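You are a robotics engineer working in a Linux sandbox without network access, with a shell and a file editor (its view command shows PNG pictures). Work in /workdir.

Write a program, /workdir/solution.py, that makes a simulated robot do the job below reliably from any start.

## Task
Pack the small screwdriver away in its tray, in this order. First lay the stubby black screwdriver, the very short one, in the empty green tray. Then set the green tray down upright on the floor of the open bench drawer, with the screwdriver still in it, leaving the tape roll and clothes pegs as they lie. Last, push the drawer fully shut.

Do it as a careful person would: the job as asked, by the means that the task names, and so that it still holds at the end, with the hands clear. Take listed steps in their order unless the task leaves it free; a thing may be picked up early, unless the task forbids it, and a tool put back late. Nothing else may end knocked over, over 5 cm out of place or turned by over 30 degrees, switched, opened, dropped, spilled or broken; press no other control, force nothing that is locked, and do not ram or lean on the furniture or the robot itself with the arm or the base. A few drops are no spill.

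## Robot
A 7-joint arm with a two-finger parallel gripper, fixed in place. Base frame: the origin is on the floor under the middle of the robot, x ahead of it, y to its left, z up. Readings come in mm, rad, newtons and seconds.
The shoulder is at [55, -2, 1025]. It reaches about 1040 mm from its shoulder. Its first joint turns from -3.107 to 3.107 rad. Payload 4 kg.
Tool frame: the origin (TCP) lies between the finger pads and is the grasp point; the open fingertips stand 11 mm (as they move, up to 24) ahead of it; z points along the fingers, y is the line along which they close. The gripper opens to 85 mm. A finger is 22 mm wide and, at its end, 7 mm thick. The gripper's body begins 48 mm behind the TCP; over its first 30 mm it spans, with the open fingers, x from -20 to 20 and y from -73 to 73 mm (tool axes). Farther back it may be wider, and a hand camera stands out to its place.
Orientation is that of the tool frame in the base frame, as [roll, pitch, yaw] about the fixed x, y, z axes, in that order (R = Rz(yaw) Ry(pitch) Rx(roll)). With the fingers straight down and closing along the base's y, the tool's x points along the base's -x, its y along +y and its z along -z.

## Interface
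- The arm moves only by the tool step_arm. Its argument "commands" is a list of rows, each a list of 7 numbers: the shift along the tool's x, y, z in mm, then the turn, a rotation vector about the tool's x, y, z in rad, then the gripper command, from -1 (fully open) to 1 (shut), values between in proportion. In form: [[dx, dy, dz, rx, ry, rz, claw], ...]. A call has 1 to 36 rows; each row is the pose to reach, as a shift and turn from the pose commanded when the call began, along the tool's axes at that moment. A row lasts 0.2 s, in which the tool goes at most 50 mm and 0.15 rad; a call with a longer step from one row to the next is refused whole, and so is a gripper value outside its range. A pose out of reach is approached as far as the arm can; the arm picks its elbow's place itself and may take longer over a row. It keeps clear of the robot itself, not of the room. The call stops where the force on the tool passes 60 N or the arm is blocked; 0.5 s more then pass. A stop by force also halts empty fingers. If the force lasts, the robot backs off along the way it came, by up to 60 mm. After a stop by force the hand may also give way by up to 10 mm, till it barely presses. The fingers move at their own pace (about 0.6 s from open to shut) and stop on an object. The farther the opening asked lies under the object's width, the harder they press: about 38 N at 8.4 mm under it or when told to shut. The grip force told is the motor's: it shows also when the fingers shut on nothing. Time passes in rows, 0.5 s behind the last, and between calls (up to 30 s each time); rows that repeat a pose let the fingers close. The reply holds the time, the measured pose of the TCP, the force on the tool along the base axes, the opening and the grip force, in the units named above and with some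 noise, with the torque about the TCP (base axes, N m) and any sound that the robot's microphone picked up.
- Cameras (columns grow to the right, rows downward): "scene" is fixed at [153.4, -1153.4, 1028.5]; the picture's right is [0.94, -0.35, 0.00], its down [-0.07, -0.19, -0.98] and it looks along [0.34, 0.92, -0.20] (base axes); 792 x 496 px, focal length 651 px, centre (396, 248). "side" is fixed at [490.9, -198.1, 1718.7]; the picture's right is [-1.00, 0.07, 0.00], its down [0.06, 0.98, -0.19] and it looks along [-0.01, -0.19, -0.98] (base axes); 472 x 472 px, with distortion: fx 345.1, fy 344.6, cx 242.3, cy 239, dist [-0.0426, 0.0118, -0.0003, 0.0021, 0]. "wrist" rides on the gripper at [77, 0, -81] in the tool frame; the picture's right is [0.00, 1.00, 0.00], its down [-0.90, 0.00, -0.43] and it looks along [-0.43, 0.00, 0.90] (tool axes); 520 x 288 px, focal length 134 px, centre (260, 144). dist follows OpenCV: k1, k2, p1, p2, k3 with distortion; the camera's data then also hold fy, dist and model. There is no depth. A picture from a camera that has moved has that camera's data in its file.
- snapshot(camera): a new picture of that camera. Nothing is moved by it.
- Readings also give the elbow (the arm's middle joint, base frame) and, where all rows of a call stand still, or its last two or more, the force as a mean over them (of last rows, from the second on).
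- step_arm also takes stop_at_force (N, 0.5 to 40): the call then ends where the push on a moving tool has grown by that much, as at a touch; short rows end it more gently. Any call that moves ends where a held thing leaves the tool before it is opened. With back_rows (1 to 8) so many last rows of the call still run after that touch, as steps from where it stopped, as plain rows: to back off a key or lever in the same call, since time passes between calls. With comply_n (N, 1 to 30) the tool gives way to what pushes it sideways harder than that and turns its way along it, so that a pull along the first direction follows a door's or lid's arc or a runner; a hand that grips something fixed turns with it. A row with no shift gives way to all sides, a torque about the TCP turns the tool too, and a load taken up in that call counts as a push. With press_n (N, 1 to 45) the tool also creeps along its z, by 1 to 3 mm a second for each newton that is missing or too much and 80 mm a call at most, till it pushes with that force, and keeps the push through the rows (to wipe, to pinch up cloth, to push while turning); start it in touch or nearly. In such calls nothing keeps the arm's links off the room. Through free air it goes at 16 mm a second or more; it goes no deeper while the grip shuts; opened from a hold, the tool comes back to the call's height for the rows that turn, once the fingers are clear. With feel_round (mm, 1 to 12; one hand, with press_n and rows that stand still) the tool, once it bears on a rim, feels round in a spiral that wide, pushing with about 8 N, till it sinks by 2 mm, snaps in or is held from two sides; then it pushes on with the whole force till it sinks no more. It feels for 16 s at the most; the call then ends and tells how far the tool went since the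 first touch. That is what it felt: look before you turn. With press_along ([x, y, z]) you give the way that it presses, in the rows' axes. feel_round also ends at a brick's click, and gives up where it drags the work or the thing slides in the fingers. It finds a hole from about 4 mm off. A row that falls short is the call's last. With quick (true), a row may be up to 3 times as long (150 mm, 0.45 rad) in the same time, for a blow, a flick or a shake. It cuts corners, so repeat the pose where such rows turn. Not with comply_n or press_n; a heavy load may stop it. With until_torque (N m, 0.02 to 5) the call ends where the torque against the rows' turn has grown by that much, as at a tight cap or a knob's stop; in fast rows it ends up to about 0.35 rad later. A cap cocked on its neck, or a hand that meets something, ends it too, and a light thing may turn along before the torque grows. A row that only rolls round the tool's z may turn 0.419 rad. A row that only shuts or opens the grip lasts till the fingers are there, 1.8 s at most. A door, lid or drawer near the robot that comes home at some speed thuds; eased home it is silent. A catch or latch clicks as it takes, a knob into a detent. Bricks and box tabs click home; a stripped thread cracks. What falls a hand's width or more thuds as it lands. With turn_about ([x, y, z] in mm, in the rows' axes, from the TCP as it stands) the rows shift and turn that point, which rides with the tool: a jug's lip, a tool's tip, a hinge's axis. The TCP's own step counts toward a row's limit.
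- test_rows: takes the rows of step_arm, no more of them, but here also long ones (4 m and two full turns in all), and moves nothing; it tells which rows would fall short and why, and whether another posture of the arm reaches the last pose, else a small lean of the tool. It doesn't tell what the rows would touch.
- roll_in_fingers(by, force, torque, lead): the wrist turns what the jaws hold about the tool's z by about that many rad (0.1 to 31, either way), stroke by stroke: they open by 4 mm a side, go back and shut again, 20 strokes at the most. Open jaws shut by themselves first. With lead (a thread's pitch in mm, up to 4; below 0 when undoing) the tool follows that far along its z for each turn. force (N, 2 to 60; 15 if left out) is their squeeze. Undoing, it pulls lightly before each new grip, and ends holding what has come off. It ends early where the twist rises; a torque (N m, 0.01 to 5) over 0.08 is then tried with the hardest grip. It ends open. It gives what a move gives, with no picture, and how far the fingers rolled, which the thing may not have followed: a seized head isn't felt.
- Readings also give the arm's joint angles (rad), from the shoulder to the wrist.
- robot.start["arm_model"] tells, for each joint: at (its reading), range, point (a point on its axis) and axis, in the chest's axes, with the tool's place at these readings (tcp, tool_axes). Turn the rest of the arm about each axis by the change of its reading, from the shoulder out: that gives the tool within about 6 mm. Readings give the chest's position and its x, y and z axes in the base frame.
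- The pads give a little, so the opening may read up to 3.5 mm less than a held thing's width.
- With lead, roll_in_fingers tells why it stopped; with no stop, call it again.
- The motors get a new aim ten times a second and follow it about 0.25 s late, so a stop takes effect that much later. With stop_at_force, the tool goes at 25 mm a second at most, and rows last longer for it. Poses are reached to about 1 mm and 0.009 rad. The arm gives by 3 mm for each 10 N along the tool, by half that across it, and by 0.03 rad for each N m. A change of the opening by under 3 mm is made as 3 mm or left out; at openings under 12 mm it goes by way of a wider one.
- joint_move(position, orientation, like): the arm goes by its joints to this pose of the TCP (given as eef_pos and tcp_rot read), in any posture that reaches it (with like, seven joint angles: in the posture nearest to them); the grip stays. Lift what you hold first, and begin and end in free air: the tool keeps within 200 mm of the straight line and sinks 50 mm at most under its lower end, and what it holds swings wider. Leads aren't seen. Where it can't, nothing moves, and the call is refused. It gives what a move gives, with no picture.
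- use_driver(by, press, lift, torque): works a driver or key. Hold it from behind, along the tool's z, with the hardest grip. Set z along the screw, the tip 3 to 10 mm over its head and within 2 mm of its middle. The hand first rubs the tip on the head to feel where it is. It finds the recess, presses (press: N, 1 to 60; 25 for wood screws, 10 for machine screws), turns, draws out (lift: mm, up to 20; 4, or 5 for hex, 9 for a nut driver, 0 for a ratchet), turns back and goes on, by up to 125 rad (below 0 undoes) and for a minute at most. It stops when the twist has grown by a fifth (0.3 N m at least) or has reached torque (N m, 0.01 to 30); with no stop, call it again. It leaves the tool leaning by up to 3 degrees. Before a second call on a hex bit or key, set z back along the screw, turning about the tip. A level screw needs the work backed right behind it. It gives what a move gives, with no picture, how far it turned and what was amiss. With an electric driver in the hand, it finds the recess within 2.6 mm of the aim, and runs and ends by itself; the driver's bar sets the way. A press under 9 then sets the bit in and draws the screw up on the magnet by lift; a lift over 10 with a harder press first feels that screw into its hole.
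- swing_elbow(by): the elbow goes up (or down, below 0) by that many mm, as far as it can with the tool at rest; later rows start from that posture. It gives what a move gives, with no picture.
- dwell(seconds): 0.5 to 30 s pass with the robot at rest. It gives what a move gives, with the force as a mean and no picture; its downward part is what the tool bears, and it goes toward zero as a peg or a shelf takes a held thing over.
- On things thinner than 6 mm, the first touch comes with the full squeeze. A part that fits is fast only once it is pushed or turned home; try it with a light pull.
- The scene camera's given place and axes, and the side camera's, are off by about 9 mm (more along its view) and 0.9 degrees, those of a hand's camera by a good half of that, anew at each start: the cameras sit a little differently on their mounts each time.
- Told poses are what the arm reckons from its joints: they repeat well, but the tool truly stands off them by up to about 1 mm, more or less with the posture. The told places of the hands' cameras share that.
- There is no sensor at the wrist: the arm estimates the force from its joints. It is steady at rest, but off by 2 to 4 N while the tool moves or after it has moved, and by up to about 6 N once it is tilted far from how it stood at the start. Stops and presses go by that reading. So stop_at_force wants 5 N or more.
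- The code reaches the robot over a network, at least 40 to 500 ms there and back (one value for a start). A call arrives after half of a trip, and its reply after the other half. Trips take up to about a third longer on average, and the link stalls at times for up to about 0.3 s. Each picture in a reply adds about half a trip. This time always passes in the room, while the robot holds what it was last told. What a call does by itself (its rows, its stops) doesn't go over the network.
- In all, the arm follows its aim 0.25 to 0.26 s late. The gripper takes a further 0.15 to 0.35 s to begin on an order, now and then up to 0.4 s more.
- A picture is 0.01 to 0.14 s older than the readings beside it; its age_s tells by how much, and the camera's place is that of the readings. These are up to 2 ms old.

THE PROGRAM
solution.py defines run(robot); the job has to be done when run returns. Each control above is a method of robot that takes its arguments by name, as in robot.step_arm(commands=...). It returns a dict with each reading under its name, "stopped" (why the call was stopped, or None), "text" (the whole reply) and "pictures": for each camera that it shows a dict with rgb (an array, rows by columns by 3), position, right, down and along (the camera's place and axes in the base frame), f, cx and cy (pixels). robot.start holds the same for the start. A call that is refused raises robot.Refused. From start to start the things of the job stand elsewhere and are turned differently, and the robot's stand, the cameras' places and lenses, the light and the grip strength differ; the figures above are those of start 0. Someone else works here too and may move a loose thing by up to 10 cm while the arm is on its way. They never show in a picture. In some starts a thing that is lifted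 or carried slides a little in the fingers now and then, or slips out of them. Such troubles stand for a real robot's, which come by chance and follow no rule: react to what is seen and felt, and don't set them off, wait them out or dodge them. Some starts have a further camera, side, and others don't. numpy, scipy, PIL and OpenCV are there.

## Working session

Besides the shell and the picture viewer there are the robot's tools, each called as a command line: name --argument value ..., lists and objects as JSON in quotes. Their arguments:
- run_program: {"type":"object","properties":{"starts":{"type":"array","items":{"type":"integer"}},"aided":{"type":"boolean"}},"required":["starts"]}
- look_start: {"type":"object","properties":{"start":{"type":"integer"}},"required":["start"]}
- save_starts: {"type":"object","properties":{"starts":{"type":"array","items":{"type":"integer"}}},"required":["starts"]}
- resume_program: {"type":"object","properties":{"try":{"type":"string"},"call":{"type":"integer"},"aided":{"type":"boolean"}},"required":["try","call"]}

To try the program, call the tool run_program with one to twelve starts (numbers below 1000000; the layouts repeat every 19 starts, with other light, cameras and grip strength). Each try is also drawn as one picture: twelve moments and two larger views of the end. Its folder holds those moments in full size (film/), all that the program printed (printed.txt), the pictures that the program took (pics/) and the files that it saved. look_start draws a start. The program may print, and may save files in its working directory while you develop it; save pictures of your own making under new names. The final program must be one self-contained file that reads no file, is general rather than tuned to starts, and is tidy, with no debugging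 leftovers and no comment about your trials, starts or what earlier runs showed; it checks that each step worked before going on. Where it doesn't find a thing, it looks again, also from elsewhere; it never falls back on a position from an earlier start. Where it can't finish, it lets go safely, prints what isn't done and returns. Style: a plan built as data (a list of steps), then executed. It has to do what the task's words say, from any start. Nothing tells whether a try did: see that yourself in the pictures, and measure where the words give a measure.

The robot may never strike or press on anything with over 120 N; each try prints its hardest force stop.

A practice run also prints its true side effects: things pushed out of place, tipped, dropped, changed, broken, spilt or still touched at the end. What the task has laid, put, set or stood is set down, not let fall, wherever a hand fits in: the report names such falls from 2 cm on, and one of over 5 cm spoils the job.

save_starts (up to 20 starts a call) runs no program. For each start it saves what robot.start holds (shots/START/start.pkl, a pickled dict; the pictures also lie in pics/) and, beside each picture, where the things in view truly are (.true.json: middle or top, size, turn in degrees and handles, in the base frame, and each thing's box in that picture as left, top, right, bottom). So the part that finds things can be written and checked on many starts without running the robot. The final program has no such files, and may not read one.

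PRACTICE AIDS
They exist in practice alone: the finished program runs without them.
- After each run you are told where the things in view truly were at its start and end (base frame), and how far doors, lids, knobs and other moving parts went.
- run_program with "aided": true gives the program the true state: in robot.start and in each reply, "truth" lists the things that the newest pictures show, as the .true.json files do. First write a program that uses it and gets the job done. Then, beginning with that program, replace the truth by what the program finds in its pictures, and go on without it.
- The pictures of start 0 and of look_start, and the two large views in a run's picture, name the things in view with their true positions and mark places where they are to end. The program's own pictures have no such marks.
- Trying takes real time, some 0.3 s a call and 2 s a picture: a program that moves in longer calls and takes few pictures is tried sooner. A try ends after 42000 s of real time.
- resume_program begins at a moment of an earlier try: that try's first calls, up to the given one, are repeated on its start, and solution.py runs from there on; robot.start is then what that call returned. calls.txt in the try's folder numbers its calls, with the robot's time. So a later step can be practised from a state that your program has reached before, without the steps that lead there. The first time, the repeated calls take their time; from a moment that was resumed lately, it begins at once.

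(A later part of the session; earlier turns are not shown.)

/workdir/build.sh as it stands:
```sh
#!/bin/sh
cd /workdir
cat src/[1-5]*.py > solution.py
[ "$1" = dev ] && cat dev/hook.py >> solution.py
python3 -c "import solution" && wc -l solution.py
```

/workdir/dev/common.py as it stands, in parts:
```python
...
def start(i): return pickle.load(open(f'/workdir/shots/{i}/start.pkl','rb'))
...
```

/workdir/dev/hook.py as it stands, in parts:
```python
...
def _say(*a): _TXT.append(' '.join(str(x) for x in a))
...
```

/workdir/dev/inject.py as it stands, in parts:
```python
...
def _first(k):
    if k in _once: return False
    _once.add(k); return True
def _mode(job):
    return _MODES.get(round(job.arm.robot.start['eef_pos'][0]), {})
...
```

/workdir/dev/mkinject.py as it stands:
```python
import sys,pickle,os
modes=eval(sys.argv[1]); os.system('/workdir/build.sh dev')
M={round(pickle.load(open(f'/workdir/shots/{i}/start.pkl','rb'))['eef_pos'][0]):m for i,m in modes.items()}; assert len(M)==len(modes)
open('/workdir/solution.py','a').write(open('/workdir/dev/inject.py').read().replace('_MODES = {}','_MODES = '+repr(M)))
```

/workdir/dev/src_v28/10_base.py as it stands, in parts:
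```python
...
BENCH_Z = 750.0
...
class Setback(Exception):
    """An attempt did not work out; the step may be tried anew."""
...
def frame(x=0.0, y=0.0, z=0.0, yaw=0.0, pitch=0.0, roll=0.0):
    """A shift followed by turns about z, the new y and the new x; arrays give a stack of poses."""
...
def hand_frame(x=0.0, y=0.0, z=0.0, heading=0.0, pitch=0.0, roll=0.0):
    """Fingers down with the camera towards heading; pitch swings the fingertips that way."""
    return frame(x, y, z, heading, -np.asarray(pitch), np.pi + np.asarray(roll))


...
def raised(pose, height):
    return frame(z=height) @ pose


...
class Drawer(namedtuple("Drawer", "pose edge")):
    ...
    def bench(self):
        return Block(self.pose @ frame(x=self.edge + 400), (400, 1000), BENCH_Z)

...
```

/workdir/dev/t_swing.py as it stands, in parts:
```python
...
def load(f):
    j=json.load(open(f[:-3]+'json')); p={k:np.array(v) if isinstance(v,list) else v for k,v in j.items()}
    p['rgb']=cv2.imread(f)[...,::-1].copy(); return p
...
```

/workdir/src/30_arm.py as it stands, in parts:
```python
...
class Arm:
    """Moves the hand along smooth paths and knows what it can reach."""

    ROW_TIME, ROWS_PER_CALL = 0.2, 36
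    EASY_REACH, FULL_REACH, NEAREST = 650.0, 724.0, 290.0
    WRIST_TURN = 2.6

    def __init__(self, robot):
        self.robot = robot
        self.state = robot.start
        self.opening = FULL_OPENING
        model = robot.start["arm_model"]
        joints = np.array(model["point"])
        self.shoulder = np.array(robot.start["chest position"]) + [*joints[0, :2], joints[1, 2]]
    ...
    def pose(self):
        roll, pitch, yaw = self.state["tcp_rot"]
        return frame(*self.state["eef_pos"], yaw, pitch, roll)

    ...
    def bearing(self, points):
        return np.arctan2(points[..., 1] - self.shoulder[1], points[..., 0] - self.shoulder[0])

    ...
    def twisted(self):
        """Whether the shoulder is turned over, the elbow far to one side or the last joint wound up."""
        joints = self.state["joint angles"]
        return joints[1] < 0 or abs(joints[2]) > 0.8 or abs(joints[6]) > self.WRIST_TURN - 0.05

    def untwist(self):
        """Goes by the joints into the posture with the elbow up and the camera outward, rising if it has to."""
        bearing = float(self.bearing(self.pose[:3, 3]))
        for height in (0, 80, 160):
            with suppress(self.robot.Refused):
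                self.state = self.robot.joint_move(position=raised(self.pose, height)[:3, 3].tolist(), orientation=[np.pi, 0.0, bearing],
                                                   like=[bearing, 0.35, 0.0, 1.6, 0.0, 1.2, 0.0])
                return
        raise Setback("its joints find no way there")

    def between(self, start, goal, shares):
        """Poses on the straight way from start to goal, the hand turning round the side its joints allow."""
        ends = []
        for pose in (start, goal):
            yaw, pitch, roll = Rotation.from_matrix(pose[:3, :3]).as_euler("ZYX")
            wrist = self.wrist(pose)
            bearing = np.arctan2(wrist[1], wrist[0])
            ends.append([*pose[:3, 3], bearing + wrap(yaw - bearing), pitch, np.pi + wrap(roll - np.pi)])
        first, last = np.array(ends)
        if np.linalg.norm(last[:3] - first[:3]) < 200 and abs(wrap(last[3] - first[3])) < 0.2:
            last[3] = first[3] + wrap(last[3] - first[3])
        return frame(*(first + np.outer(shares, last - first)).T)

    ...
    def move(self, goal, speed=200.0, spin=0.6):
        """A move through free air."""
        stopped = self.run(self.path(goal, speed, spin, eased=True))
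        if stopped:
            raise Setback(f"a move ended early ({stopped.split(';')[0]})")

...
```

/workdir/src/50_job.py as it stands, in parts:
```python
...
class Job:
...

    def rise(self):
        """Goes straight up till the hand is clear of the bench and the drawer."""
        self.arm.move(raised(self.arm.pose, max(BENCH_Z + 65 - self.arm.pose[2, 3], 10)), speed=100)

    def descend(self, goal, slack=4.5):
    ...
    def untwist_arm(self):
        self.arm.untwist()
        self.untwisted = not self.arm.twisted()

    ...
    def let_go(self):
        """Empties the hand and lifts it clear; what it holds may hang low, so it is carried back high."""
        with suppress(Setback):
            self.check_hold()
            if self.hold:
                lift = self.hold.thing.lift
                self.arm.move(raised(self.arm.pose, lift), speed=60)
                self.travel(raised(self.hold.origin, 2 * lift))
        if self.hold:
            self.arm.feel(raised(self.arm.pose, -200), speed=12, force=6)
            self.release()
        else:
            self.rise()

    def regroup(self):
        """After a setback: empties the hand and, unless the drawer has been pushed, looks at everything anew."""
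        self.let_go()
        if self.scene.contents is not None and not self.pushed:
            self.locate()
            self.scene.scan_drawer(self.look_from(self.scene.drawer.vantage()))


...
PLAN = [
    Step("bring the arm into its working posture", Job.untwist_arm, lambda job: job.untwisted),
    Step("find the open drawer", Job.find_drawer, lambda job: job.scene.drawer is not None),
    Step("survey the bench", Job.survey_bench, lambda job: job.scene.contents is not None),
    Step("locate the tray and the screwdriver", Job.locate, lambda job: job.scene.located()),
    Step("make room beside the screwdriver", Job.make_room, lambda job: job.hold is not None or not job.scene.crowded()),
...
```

run_program --starts '[4,12,8,10]' --aided true

```text
start 4: the program ran to its end; ended at 131 s after 59 calls; force stops 0; side effects: none; picture: runs/031_start4/film.png
truly, at the start (base frame, mm): stubby screwdriver middle [603.0, 391.0, 765.0], turned -45.0 degrees; the green parts tray top [696.0, 328.0, 753.0], turned 26.0 degrees; green parts tray middle [696.0, 328.0, 762.0], turned 26.0 degrees; the right bench drawer top [644.0, 120.0, 600.0], turned -45.0 degrees; right bench drawer middle [640.0, 116.0, 623.0], slid to 250.0 (shut 0.0, open 330.0)
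truly, at the end (base frame, mm): stubby screwdriver middle [871.0, 173.0, 619.0], turned -45.0 degrees; green parts tray middle [872.0, 172.0, 612.0], turned 45.0 degrees; right bench drawer middle [817.0, 293.0, 623.0], slid to -0.0 (shut 0.0, open 330.0); jaw of the blue spare peg middle [758.0, 261.0, 615.0], turned to -0.0 degrees (shut 0.0, open 22.0); clothes peg middle [755.0, 264.0, 601.0], turned -45.0 degrees; jaw of the red spare peg middle [801.0, 289.0, 615.0], turned to -0.0 degrees (shut 0.0, open 22.0); jaw of the yellow spare peg middle [843.0, 318.0, 615.0], turned to -0.0 degrees (shut 0.0, open 22.0); masking tape middle [686.0, 403.0, 612.0], turned -45.0 degrees
truly, parts that move: right bench drawer slides from 0 (shut) to 330 (open) mm: 250 at the start, -0 to 250 on the way, -0 at the end; jaw of the blue spare peg turns from 0 (shut) to 22 (open) degrees: -0 at the start, -0 to -0 on the way, -0 at the end; jaw of the red spare peg turns from 0 (shut) to 22 (open) degrees: -0 at the start, -0 to -0 on the way, -0 at the end; jaw of the yellow spare peg turns from 0 (shut) to 22 (open) degrees: -0 at the start, -0 to -0 on the way, -0 at the end; left bench drawer slides from 0 (shut) to 330 (open) mm: 0 at the start, 0 to 0 on the way, 0 at the end
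Done: the screwdriver is in the tray, the tray is in the drawer and the drawer is shut.

start 12: the program ran to its end; ended at 172 s after 81 calls; force stops 0; side effects: none; picture: runs/031_start12/film.png
truly, at the start (base frame, mm): stubby screwdriver middle [532.0, 391.0, 765.0], turned -45.0 degrees; the green parts tray top [626.0, 288.0, 753.0], turned 46.0 degrees; green parts tray middle [626.0, 288.0, 762.0], turned 46.0 degrees; the right bench drawer top [574.0, 120.0, 600.0], turned -45.0 degrees; right bench drawer middle [570.0, 116.0, 623.0], slid to 250.0 (shut 0.0, open 330.0); masking tape middle [438.0, 226.0, 612.0], turned -45.0 degrees; jaw of the blue spare peg middle [510.0, 84.0, 615.0], turned to -0.0 degrees (shut 0.0, open 22.0); jaw of the red spare peg middle [553.0, 112.0, 615.0], turned to -0.0 degrees (shut 0.0, open 22.0); clothes peg middle [507.0, 87.0, 601.0], turned -45.0 degrees
truly, at the end (base frame, mm): stubby screwdriver middle [792.0, 185.0, 619.0], turned 134.0 degrees; green parts tray middle [792.0, 184.0, 612.0], turned 44.0 degrees; right bench drawer middle [746.0, 293.0, 623.0], slid to -0.0 (shut 0.0, open 330.0); jaw of the blue spare peg middle [687.0, 261.0, 615.0], turned to -0.0 degrees (shut 0.0, open 22.0); clothes peg middle [684.0, 264.0, 601.0], turned -45.0 degrees; jaw of the red spare peg middle [730.0, 289.0, 615.0], turned to -0.0 degrees (shut 0.0, open 22.0); clothes peg middle [726.0, 292.0, 601.0], turned -35.0 degrees; jaw of the yellow spare peg middle [772.0, 318.0, 615.0], turned to -0.0 degrees (shut 0.0, open 22.0); clothes peg middle [768.0, 320.0, 601.0], turned -25.0 degrees; masking tape middle [615.0, 403.0, 612.0], turned -45.0 degrees
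truly, parts that move: right bench drawer slides from 0 (shut) to 330 (open) mm: 250 at the start, -0 to 250 on the way, -0 at the end; jaw of the blue spare peg turns from 0 (shut) to 22 (open) degrees: -0 at the start, -0 to -0 on the way, -0 at the end; jaw of the red spare peg turns from 0 (shut) to 22 (open) degrees: -0 at the start, -0 to -0 on the way, -0 at the end; jaw of the yellow spare peg turns from 0 (shut) to 22 (open) degrees: -0 at the start, -0 to -0 on the way, -0 at the end
Could not lay the screwdriver in the tray: a move ended early (stopped in row 10: the held thing left the tool).
Done: the screwdriver is in the tray, the tray is in the drawer and the drawer is shut.

start 8: the program ran to its end; ended at 175 s after 91 calls; force stops 0; side effects: none; picture: runs/031_start8/film.png
truly, at the start (base frame, mm): stubby screwdriver middle [603.0, 320.0, 765.0], turned -45.0 degrees; the green parts tray top [779.0, 267.0, 753.0], turned -114.0 degrees; green parts tray middle [779.0, 267.0, 762.0], turned -114.0 degrees; the right bench drawer top [644.0, 49.0, 600.0], turned -45.0 degrees; right bench drawer middle [640.0, 45.0, 623.0], slid to 250.0 (shut 0.0, open 330.0)
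truly, at the end (base frame, mm): stubby screwdriver middle [688.0, -111.0, 619.0], turned -121.0 degrees; the green parts tray top [699.0, -120.0, 603.0], turned 149.0 degrees; green parts tray middle [699.0, -120.0, 612.0], turned 149.0 degrees; the right bench drawer top [644.0, 49.0, 600.0], turned -45.0 degrees; right bench drawer middle [640.0, 45.0, 623.0], slid to 250.0 (shut 0.0, open 330.0); jaw of the blue spare peg middle [581.0, 13.0, 615.0], turned to -0.0 degrees (shut 0.0, open 22.0); clothes peg middle [578.0, 16.0, 601.0], turned -45.0 degrees; jaw of the red spare peg middle [624.0, 41.0, 615.0], turned to -0.0 degrees (shut 0.0, open 22.0); clothes peg middle [620.0, 44.0, 601.0], turned -35.0 degrees; jaw of the yellow spare peg middle [666.0, 70.0, 615.0], turned to -0.0 degrees (shut 0.0, open 22.0); clothes peg middle [662.0, 72.0, 601.0], turned -25.0 degrees; masking tape middle [509.0, 156.0, 612.0], turned -45.0 degrees
truly, parts that move: right bench drawer slides from 0 (shut) to 330 (open) mm: 250 at the start, 250 to 250 on the way, 250 at the end; jaw of the blue spare peg turns from 0 (shut) to 22 (open) degrees: -0 at the start, -0 to -0 on the way, -0 at the end; jaw of the red spare peg turns from 0 (shut) to 22 (open) degrees: -0 at the start, -0 to -0 on the way, -0 at the end; jaw of the yellow spare peg turns from 0 (shut) to 22 (open) degrees: -0 at the start, -0 to -0 on the way, -0 at the end
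Could not push the drawer shut: the arm fell short of its aim.
Could not push the drawer shut: the arm fell short of its aim.
Could not push the drawer shut: the arm fell short of its aim.
Could not push the drawer shut: the arm fell short of its aim.
Could not push the drawer shut: the arm fell short of its aim.
Could not push the drawer shut: the arm fell short of its aim.
Could not push the drawer shut: the arm fell short of its aim.
Could not push the drawer shut: the arm fell short of its aim.
Not done: push the drawer shut.

start 10: the program ran to its end; ended at 123 s after 52 calls; force stops 0; side effects: none; picture: runs/031_start10/film.png
truly, at the start (base frame, mm): stubby screwdriver middle [638.0, 356.0, 765.0], turned -45.0 degrees; the green parts tray top [704.0, 231.0, 753.0], turned 63.0 degrees; green parts tray middle [704.0, 231.0, 762.0], turned 63.0 degrees; the right bench drawer top [680.0, 84.0, 600.0], turned -45.0 degrees; right bench drawer middle [676.0, 80.0, 623.0], slid to 250.0 (shut 0.0, open 330.0)
truly, at the end (base frame, mm): stubby screwdriver middle [907.0, 140.0, 619.0], turned -46.0 degrees; green parts tray middle [905.0, 137.0, 612.0], turned 45.0 degrees; right bench drawer middle [853.0, 257.0, 623.0], slid to -0.0 (shut 0.0, open 330.0); jaw of the blue spare peg middle [793.0, 225.0, 615.0], turned to -0.0 degrees (shut 0.0, open 22.0); jaw of the red spare peg middle [836.0, 254.0, 615.0], turned to -0.0 degrees (shut 0.0, open 22.0); jaw of the yellow spare peg middle [878.0, 282.0, 615.0], turned to -0.0 degrees (shut 0.0, open 22.0); masking tape middle [721.0, 368.0, 612.0], turned -45.0 degrees
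truly, parts that move: right bench drawer slides from 0 (shut) to 330 (open) mm: 250 at the start, -0 to 250 on the way, -0 at the end; jaw of the blue spare peg turns from 0 (shut) to 22 (open) degrees: -0 at the start, -0 to -0 on the way, -0 at the end; jaw of the red spare peg turns from 0 (shut) to 22 (open) degrees: -0 at the start, -0 to -0 on the way, -0 at the end; jaw of the yellow spare peg turns from 0 (shut) to 22 (open) degrees: -0 at the start, -0 to -0 on the way, -0 at the end; left bench drawer slides from 0 (shut) to 330 (open) mm: 0 at the start, 0 to 0 on the way, 0 at the end
Done: the screwdriver is in the tray, the tray is in the drawer and the drawer is shut.
```

```bash
cd /workdir && sed -n '/INJECT tswing/,$p' runs/031_start8/log.txt | sed 's/F \[[^]]*\]//' | cut -c1-190 | head -62; python3 - <<'E'
import pickle,numpy as np,re,glob
print(pickle.load(open('shots/8/start.pkl','rb'))['arm_model']['range'])
for f in sorted(glob.glob('runs/0[23]*/log.txt')):
    Q=np.array([[float(x) for x in m.split()] for m in re.findall(r' q \[([^\]]*)\]',open(f).read())])
    if len(Q) and (np.abs(Q[:,2]).max()>1.3 or Q[:,1].min()<0): print(f, Q[:,1].min(), np.abs(Q[:,2]).max(), np.abs(Q[:,4]).max(), np.abs(Q[:,6]).max())
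E
```

```text
INJECT tswing
STEP set the tray down in the drawer cpu 8.1
   LOOK 9 [('stubby ', [760.0, 232.0, 798.0], -23.0, 118), ('green p', [774.0, 263.0, 809.0], -114.0, 28)]
   held [ 778.5  271.6  791.5 -113.7] 0.66 0.50 off 19.3
     t67.3 n28 at [723.7 -76.1 805.3] err [0.2 0.2 0.7]  w 2.7 q [-0.3  1.  -0.6  1.8 -1.1 -0.9  0.9]   
     t73.8 n29 at [723.6 -76.3 665. ] err [ 0.1 -0.   0.4]  w 2.7 q [-0.2  1.3 -0.5  1.7 -0.8 -1.   0.6] {'stop_at_force': 8.0}  
   LOOK 10 [('stubby ', [675.0, -98.0, 633.0], -120.0, 118), ('green p', [704.0, -115.0, 644.0], 150.0, 28)]
   held [ 728.3 -129.2  613.8  150.2] 0.58 0.57 off 29.9
     t75.7 n5 at [725.3 -77.3 647.7] err [ 1.8 -1.   5.1]  w 2.7 q [-0.2  1.3 -0.5  1.7 -0.8 -1.   0.6] {'stop_at_force': 8.0}  
     t76.8 n2 at [722.9 -76.2 641.8] err [-0.6  0.1 -0.8]  w 2.7 q [-0.2  1.3 -0.5  1.7 -0.8 -1.   0.6] {'stop_at_force': 8.0}  
     t80.4 n13 at [722.9 -76.3 628.1] err [-0.6 -0.   1.5]  w 2.7 q [-0.2  1.4 -0.5  1.6 -0.7 -1.   0.6] {'stop_at_force': 6} stopped in row 13: the force on the tool changed by as much as w
     t82.0 n3 at [721.9 -75.1 628.5] err [-1.   1.2  0.4]  w 21.8 q [-0.2  1.4 -0.5  1.7 -0.7 -1.   0.6]   
     t85.5 n14 at [721.5 -74.5 814.3] err [-0.4  0.6 -0.7]  w 22.1 q [-0.3  1.  -0.6  1.8 -1.1 -0.8  0.9]   
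  > find
     t88.0 n7 at [ 628.  -104.2  855. ] err [ 0.9 -0.4  1. ]  w 22.1 q [-0.7  0.8 -0.8  1.8 -1.9 -0.6  2.1]   
   LOOK 11 [('stubby ', [670.0, -100.0, 619.0], -121.0, 90), ('green p', [699.0, -120.0, 612.0], 149.0, 0)]
   sight green tray [ 698.6 -120.2  600.   -31.3] 0.99 0.92
   in tray [ 672.2 -101.   617.5  -29.8] 0.66 1.00 True
STEP push the drawer shut cpu 9.1
   plan_push [ 575.6 -182.8  662.    45.2] 0.62
     t92.3 n14 at [ 581.3 -168.   826.8] err [23.3 32.6 14.8]  w 0.0 q [-1.4  1.4 -1.5  1.9 -1.6 -0.8  3.1]   
   raised the arm fell short of its aim
SETBACK Setback('the arm fell short of its aim')
  > regroup
  > let_go
     t93.2 n1 at [ 580.9 -168.1  836.4] err [-0.4 -0.1 -0.4]  w 0.0 q [-1.4  1.5 -1.6  1.9 -1.6 -0.8  3.1]   
  > find
     t95.7 n9 at [ 615.1 -103.9  854.2] err [0.1 0.5 0.2]  w 0.0 q [-0.9  1.2 -1.5  1.8 -1.5 -1.2  2. ]   
   LOOK 12 [('stubby ', [670.0, -100.0, 619.0], -121.0, 90), ('green p', [699.0, -120.0, 612.0], 149.0, 0)]
   sight green tray [ 698.6 -120.6  600.   150.4] 0.99 0.94
   in tray [ 672.5 -101.   617.5  -30.1] 0.64 1.00 True
     t100.1 n13 at [527.6 -64.6 973.8] err [-0.5 -0.  -0.2]  w 0.0 q [-1.   1.5 -2.2  1.8 -1.8 -1.7  3.1]   
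   LOOK 13 [('stubby ', [670.0, -100.0, 619.0], -121.0, 90), ('green p', [699.0, -120.0, 612.0], 149.0, 0)]
   obstacles 26 6 [([190.0, 442.0], [40.0, 8.0]), ([194.0, 266.0], [40.0, 12.0]), ([168.0, 278.0], [32.0, 10.0]), ([134.0, 280.0], [43.0, 15.0]), ([126.0, 438.0], [64.0, 52.0]), ([86.0, 286.
STEP push the drawer shut cpu 10.3
   plan_push [ 575.6 -182.8  662.    45.2] 0.62
     t102.0 n9 at [531.2 -82.6 952.5] err [-26.8 118.  140.5]  w 0.0 q [-0.8  1.7 -2.5  1.8 -1.6 -2.   3.1]   
   raised the arm fell short of its aim
SETBACK Setback('the arm fell short of its aim')
  > regroup
  > let_go
     t102.9 n1 at [531.1 -83.3 962. ] err [-0.1 -0.7 -0.5]  w 0.0 q [-0.9  1.7 -2.5  1.8 -1.6 -2.   3.1]   
  > find
     t106.2 n13 at [ 615.2 -104.5  854.9] err [0.1 0.3 0.9]  w 0.0 q [-0.9  1.6 -1.9  1.8 -1.2 -1.7  2.1]   
   LOOK 14 [('stubby ', [670.0, -100.0, 619.0], -121.0, 90), ('green p', [699.0, -120.0, 612.0], 149.0, 0)]
   sight green tray [ 697.5 -120.4  600.   -30.3] 0.99 0.92
   in tray [ 671.5 -100.6  617.5  -30.5] 0.63 1.00 True
     t110.7 n13 at [528.2 -65.2 974. ] err [ 0.1 -0.6 -0. ]  w 0.0 q [-1.   1.5 -2.2  1.8 -1.8 -1.8  3. ]   
   LOOK 15 [('stubby ', [670.0, -100.0, 619.0], -121.0, 90), ('green p', [699.0, -120.0, 612.0], 149.0, 0)]
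   obstacles 26 7 [([190.0, 440.0], [38.0, 8.0]), ([194.0, 268.0], [42.0, 12.0]), ([168.0, 278.0], [32.0, 10.0]), ([140.0, 250.0], [16.0, 14.0]), ([133.0, 299.0], [24.0, 17.0]), ([126.0, 438
STEP push the drawer shut cpu 11.6
   plan_push [ 575.6 -182.8  662.    45.2] 0.62
     t112.3 n8 at [531.9 -81.8 952.6] err [-26.1 118.8 140.6]  w 0.0 q [-0.8  1.7 -2.5  1.8 -1.6 -2.   3.1]   
   raised the arm fell short of its aim
SETBACK Setback('the arm fell short of its aim')
  > regroup
  > let_go
     t113.2 n1 at [532.  -82.2 963.3] err [ 0.1 -0.4  0.7]  w 0.0 q [-0.9  1.7 -2.5  1.8 -1.6 -2.   3.1]   
  > find
     t116.7 n13 at [ 613.9 -104.9  853.4] err [-0.1 -0.3 -0.6]  w 0.0 q [-0.9  1.6 -1.9  1.8 -1.2 -1.7  2.1]   
   LOOK 16 [('stubby ', [670.0, -100.0, 619.0], -121.0, 90), ('green p', [699.0, -120.0, 612.0], 149.0, 0)]
   sight green tray [ 697.3 -119.9  600.   149.3] 0.99 0.94
[[-3.05433, 3.05433], [-2.19911, 2.19911], [-3.05433, 3.05433], [0.03491, 2.53073], [-3.05433, 3.05433], [-2.04204, 2.04204], [-3.05433, 3.05433]]
runs/020_start1117/log.txt -0.1 0.7 1.0 1.6
runs/025_start29/log.txt 0.2 1.4 1.0 1.3
runs/029_start32/log.txt 0.1 1.5 2.3 2.3
runs/030_start13/log.txt 0.2 1.7 2.6 2.1
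runs/031_start8/log.txt 0.2 2.5 1.9 3.1
```

```bash
cd /workdir && python3 - <<'E'
import pickle,glob,numpy as np
S=[pickle.load(open(f,'rb')) for f in glob.glob('shots/*/start.pkl')]
z=np.array([s['eef_pos'][2] for s in S]); q=np.array([s['joint angles'] for s in S])
tw=(q[:,1]<0)|(abs(q[:,2])>0.8)|(abs(q[:,6])>2.55)
print(z.min(),z.max(),tw.sum(),len(S),z[tw].min(),(q[:,5]<0).sum(),(q[~tw,5]<0).sum())
p='src/30_arm.py'; s=open(p).read()
old='''        """Whether the shoulder is turned over, the elbow far to one side or the last joint wound up."""
        joints = self.state["joint angles"]
        return joints[1] < 0 or abs(joints[2]) > 0.8 or abs(joints[6]) > self.WRIST_TURN - 0.05
'''
new='''        """Whether the shoulder or the wrist is turned over, the elbow far to one side or the last joint wound up."""
        joints = self.state["joint angles"]
        return min(joints[1], joints[5]) < 0 or abs(joints[2]) > 0.8 or abs(joints[6]) > self.WRIST_TURN - 0.05
'''
assert old in s; s=s.replace(old,new); open(p,'w').write(s)
p='src/50_job.py'; s=open(p).read()
old='''    def rise(self):
        """Goes straight up till the hand is clear of the bench and the drawer."""
        self.arm.move(raised(self.arm.pose, max(BENCH_Z + 65 - self.arm.pose[2, 3], 10)), speed=100)
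'''
new='''    def rise(self, height=65):
        """Goes straight up till the hand is clear of the drawer and that high above the bench."""
        self.arm.move(raised(self.arm.pose, max(BENCH_Z + height - self.arm.pose[2, 3], 10)), speed=100)
'''
assert old in s; s=s.replace(old,new)
old='''        """After a setback: empties the hand and, unless the drawer has been pushed, looks at everything anew."""
        self.let_go()
'''
new='''        """After a setback: empties the hand, frees the arm and, unless the drawer has been pushed, looks at everything anew."""
        self.let_go()
        if self.untwisted and self.arm.twisted():
            self.rise(240)
            self.untwist_arm()
'''
assert old in s; s=s.replace(old,new); open(p,'w').write(s)
E
python3 dev/mkinject.py "{8:dict(tswing=(-15,-8,28)),13:dict(swing=(0,0,30)),11:dict(tswing=(-15,-8,28)),0:dict(tswing=(0,-8,24))}"
```

```text
955.6 1066.0 44 159 965.0 0 0
1399 solution.py
```

run_program --starts '[8,13,11,0]' --aided true

```text
start 8: the program ran to its end; ended at 134 s after 52 calls; force stops 0; side effects: none; picture: runs/032_start8/film.png
truly, at the start (base frame, mm): stubby screwdriver middle [603.0, 320.0, 765.0], turned -45.0 degrees; the green parts tray top [779.0, 267.0, 753.0], turned -114.0 degrees; green parts tray middle [779.0, 267.0, 762.0], turned -114.0 degrees; the right bench drawer top [644.0, 49.0, 600.0], turned -45.0 degrees; right bench drawer middle [640.0, 45.0, 623.0], slid to 250.0 (shut 0.0, open 330.0)
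truly, at the end (base frame, mm): stubby screwdriver middle [872.0, 90.0, 619.0], turned -104.0 degrees; green parts tray middle [886.0, 83.0, 612.0], turned 166.0 degrees; right bench drawer middle [817.0, 222.0, 623.0], slid to -0.0 (shut 0.0, open 330.0); jaw of the blue spare peg middle [758.0, 190.0, 615.0], turned to -0.0 degrees (shut 0.0, open 22.0); clothes peg middle [755.0, 193.0, 601.0], turned -45.0 degrees; jaw of the red spare peg middle [801.0, 218.0, 615.0], turned to -0.0 degrees (shut 0.0, open 22.0); clothes peg middle [797.0, 221.0, 601.0], turned -35.0 degrees; jaw of the yellow spare peg middle [843.0, 247.0, 615.0], turned to -0.0 degrees (shut 0.0, open 22.0); clothes peg middle [839.0, 249.0, 601.0], turned -25.0 degrees; masking tape middle [686.0, 332.0, 612.0], turned -45.0 degrees
truly, parts that move: right bench drawer slides from 0 (shut) to 330 (open) mm: 250 at the start, -0 to 250 on the way, -0 at the end; jaw of the blue spare peg turns from 0 (shut) to 22 (open) degrees: -0 at the start, -0 to -0 on the way, -0 at the end; jaw of the red spare peg turns from 0 (shut) to 22 (open) degrees: -0 at the start, -0 to -0 on the way, -0 at the end; jaw of the yellow spare peg turns from 0 (shut) to 22 (open) degrees: -0 at the start, -0 to -0 on the way, -0 at the end
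Done: the screwdriver is in the tray, the tray is in the drawer and the drawer is shut.

start 13: the program ran to its end; ended at 211 s after 84 calls; force stops 0; side effects: none; picture: runs/032_start13/film.png
truly, at the start (base frame, mm): stubby screwdriver middle [150.0, 653.0, 765.0], turned 0.0 degrees; the green parts tray top [282.0, 623.0, 753.0], turned 47.0 degrees; green parts tray middle [282.0, 623.0, 762.0], turned 47.0 degrees; the right bench drawer top [371.0, 490.0, 600.0], turned 0.0 degrees; right bench drawer middle [371.0, 485.0, 623.0], slid to 250.0 (shut 0.0, open 330.0)
truly, at the end (base frame, mm): stubby screwdriver middle [481.0, 689.0, 619.0], turned 1.0 degrees; green parts tray middle [481.0, 688.0, 612.0], turned 90.0 degrees; right bench drawer middle [371.0, 735.0, 623.0], slid to -0.0 (shut 0.0, open 330.0); jaw of the blue spare peg middle [352.0, 670.0, 615.0], turned to -0.0 degrees (shut 0.0, open 22.0); clothes peg middle [347.0, 670.0, 601.0], turned 0.0 degrees; jaw of the red spare peg middle [362.0, 720.0, 615.0], turned to -0.0 degrees (shut 0.0, open 22.0); clothes peg middle [358.0, 720.0, 601.0], turned 10.0 degrees; jaw of the yellow spare peg middle [372.0, 771.0, 615.0], turned to -0.0 degrees (shut 0.0, open 22.0); clothes peg middle [368.0, 769.0, 601.0], turned 20.0 degrees; masking tape middle [200.0, 720.0, 612.0], turned 0.0 degrees
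truly, parts that move: right bench drawer slides from 0 (shut) to 330 (open) mm: 250 at the start, -0 to 250 on the way, -0 at the end; jaw of the blue spare peg turns from 0 (shut) to 22 (open) degrees: -0 at the start, -0 to -0 on the way, -0 at the end; jaw of the red spare peg turns from 0 (shut) to 22 (open) degrees: -0 at the start, -0 to -0 on the way, -0 at the end; jaw of the yellow spare peg turns from 0 (shut) to 22 (open) degrees: -0 at the start, -0 to -0 on the way, -0 at the end; left bench drawer slides from 0 (shut) to 330 (open) mm: 0 at the start, 0 to 0 on the way, 0 at the end
Could not lay the screwdriver in the tray: the screwdriver has slid in the fingers.
Done: the screwdriver is in the tray, the tray is in the drawer and the drawer is shut.

start 11: the program ran to its end; ended at 194 s after 78 calls; force stops 0; side effects: none; picture: runs/032_start11/film.png
truly, at the start (base frame, mm): stubby screwdriver middle [886.0, -108.0, 765.0], turned -135.0 degrees; the green parts tray top [771.0, -386.0, 753.0], turned -19.0 degrees; green parts tray middle [771.0, -386.0, 762.0], turned -19.0 degrees; the right bench drawer top [614.0, -149.0, 600.0], turned -135.0 degrees; right bench drawer middle [610.0, -145.0, 623.0], slid to 250.0 (shut 0.0, open 330.0)
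truly, at the end (base frame, mm): stubby screwdriver middle [634.0, -372.0, 619.0], turned -46.0 degrees; green parts tray middle [644.0, -362.0, 612.0], turned 44.0 degrees; right bench drawer middle [787.0, -322.0, 623.0], slid to -0.0 (shut 0.0, open 330.0); jaw of the blue spare peg middle [755.0, -263.0, 615.0], turned to -0.0 degrees (shut 0.0, open 22.0); jaw of the red spare peg middle [784.0, -306.0, 615.0], turned to -0.0 degrees (shut 0.0, open 22.0); jaw of the yellow spare peg middle [812.0, -348.0, 615.0], turned to -0.0 degrees (shut 0.0, open 22.0); clothes peg middle [814.0, -344.0, 601.0], turned -115.0 degrees; masking tape middle [898.0, -191.0, 612.0], turned -135.0 degrees
truly, parts that move: right bench drawer slides from 0 (shut) to 330 (open) mm: 250 at the start, -0 to 250 on the way, -0 at the end; jaw of the blue spare peg turns from 0 (shut) to 22 (open) degrees: -0 at the start, -0 to -0 on the way, -0 at the end; jaw of the red spare peg turns from 0 (shut) to 22 (open) degrees: -0 at the start, -0 to -0 on the way, -0 at the end; jaw of the yellow spare peg turns from 0 (shut) to 22 (open) degrees: -0 at the start, -0 to -0 on the way, -0 at the end; tilt tension knob turns from 0 (shut) to 1080 (open) degrees: 360 at the start, 360 to 360 on the way, 360 at the end; tilt housing turns from 0 (shut) to 14 (open) degrees: -0 at the start, -0 to -0 on the way, -0 at the end
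Could not set the tray down in the drawer: the hand met something on its way down.
Done: the screwdriver is in the tray, the tray is in the drawer and the drawer is shut.

start 0: the program ran to its end; ended at 152 s after 55 calls; force stops 0; side effects: none; picture: runs/032_start0/film.png
truly, at the start (base frame, mm): stubby screwdriver middle [652.0, -150.0, 765.0], turned -90.0 degrees; the green parts tray top [694.0, -521.0, 753.0], turned 117.0 degrees; green parts tray middle [694.0, -521.0, 762.0], turned 117.0 degrees; the right bench drawer top [490.0, -371.0, 600.0], turned -90.0 degrees; right bench drawer middle [484.0, -371.0, 623.0], slid to 250.0 (shut 0.0, open 330.0)
truly, at the end (base frame, mm): stubby screwdriver middle [697.0, -511.0, 619.0], turned 150.0 degrees; green parts tray middle [690.0, -524.0, 612.0], turned 60.0 degrees; right bench drawer middle [734.0, -371.0, 623.0], slid to -0.0 (shut 0.0, open 330.0); jaw of the blue spare peg middle [670.0, -352.0, 615.0], turned to -0.0 degrees (shut 0.0, open 22.0); jaw of the red spare peg middle [720.0, -362.0, 615.0], turned to -0.0 degrees (shut 0.0, open 22.0); jaw of the yellow spare peg middle [771.0, -372.0, 615.0], turned to -0.0 degrees (shut 0.0, open 22.0); masking tape middle [720.0, -200.0, 612.0], turned -90.0 degrees
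truly, parts that move: right bench drawer slides from 0 (shut) to 330 (open) mm: 250 at the start, -0 to 250 on the way, -0 at the end; jaw of the blue spare peg turns from 0 (shut) to 22 (open) degrees: -0 at the start, -0 to -0 on the way, -0 at the end; jaw of the red spare peg turns from 0 (shut) to 22 (open) degrees: -0 at the start, -0 to -0 on the way, -0 at the end; jaw of the yellow spare peg turns from 0 (shut) to 22 (open) degrees: -0 at the start, -0 to -0 on the way, -0 at the end
Done: the screwdriver is in the tray, the tray is in the drawer and the drawer is shut.
```

```bash
cd /workdir && for s in 8 13 11 0; do echo == $s $(grep -c joint_move runs/032_start$s/calls.txt); grep -E "held|raised|INJECT" runs/032_start$s/log.txt | cut -c1-120; done; sed -n '/> let_go/,/STEP pick/p' runs/032_start13/log.txt | sed 's/F \[[^]]*\]//' | cut -c1-150 | head -14
cat >> dev/inject.py <<'E'
def _before_shut(job):
    if 'flip' in _mode(job) and _first('flip'):
        p = job.arm.pose; b = float(job.arm.bearing(p[:3, 3]))
        job.arm.move(hand_frame(*p[:2, 3], 860, b, pitch=-0.8), 100); job.arm.move(frame(yaw=-0.25) @ hand_frame(*p[:2, 3], 860, b - 0.6, pitch=-0.7), 100)
        _say('INJECT flip'); raise Setback('injected')
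_act = PLAN[-1].act
PLAN[-1] = PLAN[-1]._replace(act=lambda job: (_before_shut(job), _act(job)))
E
python3 dev/mkinject.py "{8:dict(flip=1),12:dict(flip=1)}"
```

```text
== 8 0
INJECT tswing
   held [ 778.3  271.2  795.6 -113.9] 0.64 0.57 off 14.5
   held [716.1 -96.2 632.2 165.1] 0.68 0.58 off 21.0
== 13 0
INJECT swing
   raised the screwdriver has slid in the fingers
   raised the arm fell short of its aim
   held [308.1 628.9 767.3  47.1] 1.00 0.60 off 2.4
   held [480.1 435.6 627.3  90.1] 1.00 0.60 off 3.3
== 11 0
INJECT tswing
   held [ 785.3 -392.2  793.7  -19.5] 0.48 0.60 off 20.8
   held [ 464.9 -272.2  628.6 -135.5] 0.62 0.59 off 21.3
   raised the hand met something on its way down
   raised its joints find no way there
   held [ 769.2 -386.5  767.9  -19.6] 1.00 0.56 off 2.4
   held [ 468.7 -186.   629.7   44.7] 1.00 0.55 off 2.7
== 0 0
INJECT tswing
   held [ 702.9 -531.7  796.1  118.5] 0.72 0.55 off 27.7
   held [ 438.9 -526.2  622.6   60.6] 1.00 0.59 off 34.4
  > let_go
     t42.0 n6 at [291.8 629.9 864.7] err [0.2 1.1 0.2]  w 34.1 q [ 1.1  0.9 -0.4  1.2  0.7  0.9  2.1]   
     t53.2 n29 at [173.3 631.3 859.6] err [ 4.  -2.2 -2.1]  w 34.1 q [ 1.5  1.4 -0.   0.   0.2  2.   0.5]   
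     t54.1 n9 at [173.8 631.  859.3] err [24.7 -3.1 -1.9]  w 34.1 q [ 1.5  1.4 -0.   0.   0.2  2.   0.5]   
   raised the arm fell short of its aim
     t60.8 n36 at [172.7 632.1 796.9] err [-1.1  1.1 23.3]  w 34.1 q [ 1.5  1.3 -0.   0.3  0.2  1.8  0.5] {'stop_at_force': 6} stopped in row 30: the 
     t62.6 n3 at [173.2 630.7 796.7] err [ 0.5 -1.4 -0.2]  w 44.3 q [ 1.5  1.3 -0.   0.3  0.2  1.7  0.5]   
     t63.7 n2 at [173.  630.8 815.2] err [-0.2  0.1  0.2]  w 44.3 q [ 1.5  1.3 -0.   0.3  0.2  1.8  0.5]   
  > find
     t67.3 n14 at [252.4 540.  854.6] err [0.  0.  0.6]  w 44.3 q [ 1.2  0.6  0.   1.8 -0.   0.3  0. ]   
   LOOK 6 [('stubby ', [170.0, 623.0, 765.0], 12.0, 90), ('green p', [282.0, 623.0, 762.0], 47.0, 0)]
   sight green tray [279.2 620.4 750.   46.7] 1.00 1.00
   in tray [ 320.5  625.1  767.5 -132.1] 0.19 1.00 True
   sight screwdriver [169.8 620.9 764.5 103.1] 0.81 1.00
1399 solution.py
```

run_program --starts '[8,12]' --aided true

```text
start 8: the program ran to its end; ended at 140 s after 58 calls; force stops 0; side effects: none; picture: runs/033_start8/film.png
truly, at the start (base frame, mm): stubby screwdriver middle [603.0, 320.0, 765.0], turned -45.0 degrees; the green parts tray top [779.0, 267.0, 753.0], turned -114.0 degrees; green parts tray middle [779.0, 267.0, 762.0], turned -114.0 degrees; the right bench drawer top [644.0, 49.0, 600.0], turned -45.0 degrees; right bench drawer middle [640.0, 45.0, 623.0], slid to 250.0 (shut 0.0, open 330.0)
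truly, at the end (base frame, mm): stubby screwdriver middle [901.0, 74.0, 619.0], turned -44.0 degrees; green parts tray middle [901.0, 73.0, 612.0], turned -134.0 degrees; right bench drawer middle [817.0, 222.0, 623.0], slid to -0.0 (shut 0.0, open 330.0); jaw of the blue spare peg middle [758.0, 190.0, 615.0], turned to -0.0 degrees (shut 0.0, open 22.0); clothes peg middle [755.0, 193.0, 601.0], turned -45.0 degrees; jaw of the red spare peg middle [801.0, 218.0, 615.0], turned to -0.0 degrees (shut 0.0, open 22.0); clothes peg middle [797.0, 221.0, 601.0], turned -35.0 degrees; jaw of the yellow spare peg middle [843.0, 247.0, 615.0], turned to -0.0 degrees (shut 0.0, open 22.0); clothes peg middle [839.0, 249.0, 601.0], turned -25.0 degrees; masking tape middle [686.0, 332.0, 612.0], turned -45.0 degrees
truly, parts that move: right bench drawer slides from 0 (shut) to 330 (open) mm: 250 at the start, -0 to 250 on the way, -0 at the end; jaw of the blue spare peg turns from 0 (shut) to 22 (open) degrees: -0 at the start, -0 to -0 on the way, -0 at the end; jaw of the red spare peg turns from 0 (shut) to 22 (open) degrees: -0 at the start, -0 to -0 on the way, -0 at the end; jaw of the yellow spare peg turns from 0 (shut) to 22 (open) degrees: -0 at the start, -0 to -0 on the way, -0 at the end
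Could not push the drawer shut: injected.
Done: the screwdriver is in the tray, the tray is in the drawer and the drawer is shut.

start 12: the program ran to its end; ended at 137 s after 58 calls; force stops 0; side effects: none; picture: runs/033_start12/film.png
truly, at the start (base frame, mm): stubby screwdriver middle [532.0, 391.0, 765.0], turned -45.0 degrees; the green parts tray top [626.0, 288.0, 753.0], turned 46.0 degrees; green parts tray middle [626.0, 288.0, 762.0], turned 46.0 degrees; the right bench drawer top [574.0, 120.0, 600.0], turned -45.0 degrees; right bench drawer middle [570.0, 116.0, 623.0], slid to 250.0 (shut 0.0, open 330.0); masking tape middle [438.0, 226.0, 612.0], turned -45.0 degrees; jaw of the blue spare peg middle [510.0, 84.0, 615.0], turned to -0.0 degrees (shut 0.0, open 22.0); jaw of the red spare peg middle [553.0, 112.0, 615.0], turned to -0.0 degrees (shut 0.0, open 22.0); clothes peg middle [507.0, 87.0, 601.0], turned -45.0 degrees
truly, at the end (base frame, mm): stubby screwdriver middle [801.0, 177.0, 619.0], turned -45.0 degrees; green parts tray middle [801.0, 175.0, 612.0], turned 45.0 degrees; right bench drawer middle [746.0, 293.0, 623.0], slid to -0.0 (shut 0.0, open 330.0); jaw of the blue spare peg middle [687.0, 261.0, 615.0], turned to -0.0 degrees (shut 0.0, open 22.0); clothes peg middle [684.0, 264.0, 601.0], turned -45.0 degrees; jaw of the red spare peg middle [730.0, 289.0, 615.0], turned to -0.0 degrees (shut 0.0, open 22.0); clothes peg middle [726.0, 292.0, 601.0], turned -35.0 degrees; jaw of the yellow spare peg middle [772.0, 318.0, 615.0], turned to -0.0 degrees (shut 0.0, open 22.0); clothes peg middle [768.0, 320.0, 601.0], turned -25.0 degrees; masking tape middle [615.0, 403.0, 612.0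], turned -45.0 degrees
truly, parts that move: right bench drawer slides from 0 (shut) to 330 (open) mm: 250 at the start, -0 to 250 on the way, -0 at the end; jaw of the blue spare peg turns from 0 (shut) to 22 (open) degrees: -0 at the start, -0 to -0 on the way, -0 at the end; jaw of the red spare peg turns from 0 (shut) to 22 (open) degrees: -0 at the start, -0 to -0 on the way, -0 at the end; jaw of the yellow spare peg turns from 0 (shut) to 22 (open) degrees: -0 at the start, -0 to -0 on the way, -0 at the end
Could not push the drawer shut: injected.
Done: the screwdriver is in the tray, the tray is in the drawer and the drawer is shut.
```

```bash
cd /workdir && for s in 8 12; do echo == $s $(grep -c joint_move runs/033_start$s/calls.txt); grep -B2 -A9 "INJECT flip" runs/033_start$s/log.txt | sed 's/F \[[^]]*\]//' | cut -c1-130; done; grep -B7 -A4 "no way" runs/032_start11/log.txt | sed 's/F \[[^]]*\]//' | cut -c1-130
```

```text
== 8 0
     t87.8 n16 at [639.  -91.6 857. ] err [-2.2 -0.4 -3. ]  w 22.1 q [-0.2  1.3 -0.   0.2  0.   2.1 -0. ]   
     t89.1 n13 at [ 634.7 -100.6  857. ] err [ 36.  146.4  -3. ]  w 22.1 q [-0.2  1.3 -0.   0.2  0.   2.1 -0. ]   
INJECT flip
   raised injected
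  > regroup
  > let_go
     t90.1 n1 at [ 633.9 -100.2  866.3] err [-0.8  0.4 -0.7]  w 22.1 q [-0.2  1.3 -0.   0.2  0.   2.1 -0. ]   
  > find
     t93.2 n12 at [641.1 -90.3 854.6] err [ 0.4 -0.5  0.6]  w 22.1 q [-0.2  0.6 -0.   1.8  0.1  0.3 -0. ]   
   LOOK 12 [('stubby ', [710.0, -118.0, 619.0], -44.0, 90), ('green p', [724.0, -104.0, 612.0], -134.0, 0)]
   sight green tray [ 724.1 -103.   600.  -134.6] 0.99 0.98
   in tray [ 710.4 -117.4  617.5   46. ] 0.66 1.00 True
== 12 0
     t84.1 n16 at [539.5  -1.6 860.2] err [-0.1 -0.3  0.2]  w 22.0 q [-0.1  1.2 -0.3  0.7  0.2  2.  -0.1]   
     t85.0 n11 at [539.5  -1.3 860.6] err [ 17.  133.5   0.6]  w 22.0 q [-0.1  1.2 -0.3  0.7  0.2  2.  -0.1]   
INJECT flip
   raised injected
  > regroup
  > let_go
     t86.0 n1 at [540.   -1.1 871. ] err [0.5 0.2 0.4]  w 22.0 q [-0.   1.2 -0.1  0.7  0.1  2.  -0. ]   
  > find
     t89.7 n15 at [536.3  -1.1 853.5] err [-0.5  0.1 -0.5]  w 22.0 q [-0.   0.5 -0.1  2.1  0.1  0.1 -0.1]   
   LOOK 12 [('stubby ', [610.0, -15.0, 619.0], -45.0, 90), ('green p', [624.0, -2.0, 612.0], 45.0, 0)]
   sight green tray [ 622.    -1.4  600.  -135.7] 0.99 1.00
   in tray [610.  -13.3 617.5  44.3] 0.78 1.00 True
     t93.3 n31 at [ 729.3 -416.1  822.3] err [ 0.  -0.1  0.9]  w 2.8 q [-0.5  1.   0.2  1.5  0.6 -0.5 -0.5]   
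     t94.7 n3 at [ 735.  -420.6  821.9] err [-0.4 -0.2  0.1]  w 2.8 q [-0.6  1.   0.1  1.5  0.7 -0.5 -0.6]   
     t95.8 n1 at [ 736.6 -420.9  820.9] err [ 1.2 -0.5 -0.9]  w 2.8 q [-0.6  1.   0.1  1.5  0.7 -0.5 -0.5]   
     t99.1 n36 at [ 736.9 -420.3  800.4] err [ 0.3  0.6 65.2]  w 2.8 q [-0.6  1.1  0.1  1.5  0.7 -0.5 -0.5] {'stop_at_force': 6} s
     t100.9 n3 at [ 736.9 -420.5  800.5] err [ 0.  -0.2  0.1]  w 22.0 q [-0.6  1.1  0.1  1.5  0.7 -0.5 -0.5]   
     t102.1 n2 at [ 735.6 -420.   815.1] err [-1.3  0.5  0.1]  w 22.0 q [-0.6  1.   0.1  1.5  0.7 -0.5 -0.5]   
     t105.8 n14 at [ 735.9 -419.2  990.7] err [0.3 0.8 0.7]  w 22.0 q [-0.9  0.8 -0.5  1.4  1.4  0.  -1. ]   
   raised its joints find no way there
STEP pick up the tray cpu 8.9
   plan_tray_pick [ 751.4 -426.1  782.5  -19.7] 2.15
     t110.8 n7 at [ 751.1 -428.1  825.3] err [-0.3 -2.   0.8]  w 22.0 q [-0.9  1.3 -1.   0.9  1.   0.8 -0.2]   
   LOOK 11 [('stubby ', [735.0, -374.0, 769.0], -109.0, 90), ('green p', [767.0, -385.0, 762.0], -19.0, 0)]
```

```bash
cd /workdir && python3 - <<'E'
import pickle,glob,numpy as np
S=[pickle.load(open(f,'rb')) for f in glob.glob('shots/*/start.pkl')]
d=np.array([np.hypot(s['eef_pos'][0]-55,s['eef_pos'][1]) for s in S]); print(d.min(),d.max())
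p='src/30_arm.py'; s=open(p).read()
old=s[s.index('    def untwist(self):'):s.index('    def between(self')]
new='''    def untwist(self):
        """Goes by the joints into the posture with the elbow up and the camera outward, drawing in and rising if it has to."""
        bearing = float(self.bearing(self.pose[:3, 3]))
        excess = max(np.linalg.norm(self.pose[:2, 3] - self.shoulder[:2]) - self.UPRIGHT_REACH, 0)
        for height in (0, 80, 160):
            position = self.pose[:3, 3] + (-excess * np.cos(bearing), -excess * np.sin(bearing), height)
            with suppress(self.robot.Refused):
                self.state = self.robot.joint_move(position=position.tolist(), orientation=[np.pi, 0.0, bearing],
                                                   like=[bearing, 0.35, 0.0, 1.6, 0.0, 1.2, 0.0])
                return
        raise Setback("its joints find no way there")

'''
s=s.replace(old,new)
s=s.replace("    EASY_REACH, FULL_REACH, NEAREST = 650.0, 724.0, 290.0\n","    NEAREST, UPRIGHT_REACH, EASY_REACH, FULL_REACH = 290.0, 560.0, 650.0, 724.0\n")
open(p,'w').write(s)
p='src/50_job.py'; s=open(p).read()
old='''            self.rise(240)
            self.untwist_arm()
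'''
new='''            with suppress(Setback):
                self.rise(240)
                self.arm.untwist()
'''
assert old in s; s=s.replace(old,new); open(p,'w').write(s)
p='dev/inject.py'; s=open(p).read()
old=s[s.index("        job.arm.move(hand_frame(*p[:2, 3], 860"):s.index("        _say('INJECT flip')")]
new="        job.arm.move(hand_frame(*p[:2, 3], 860, b, pitch=0.3), 100); job.arm.move(hand_frame(p[0, 3] + 150 * np.cos(b), p[1, 3] + 150 * np.sin(b), 860, b, pitch=1.25), 100)\n"
s=s.replace(old,new); open(p,'w').write(s)
E
python3 dev/mkinject.py "{8:dict(flip=1),12:dict(flip=1),11:dict(tswing=(-15,-8,28))}"
```

```text
375.9316161218687 527.730660469903
1402 solution.py
```

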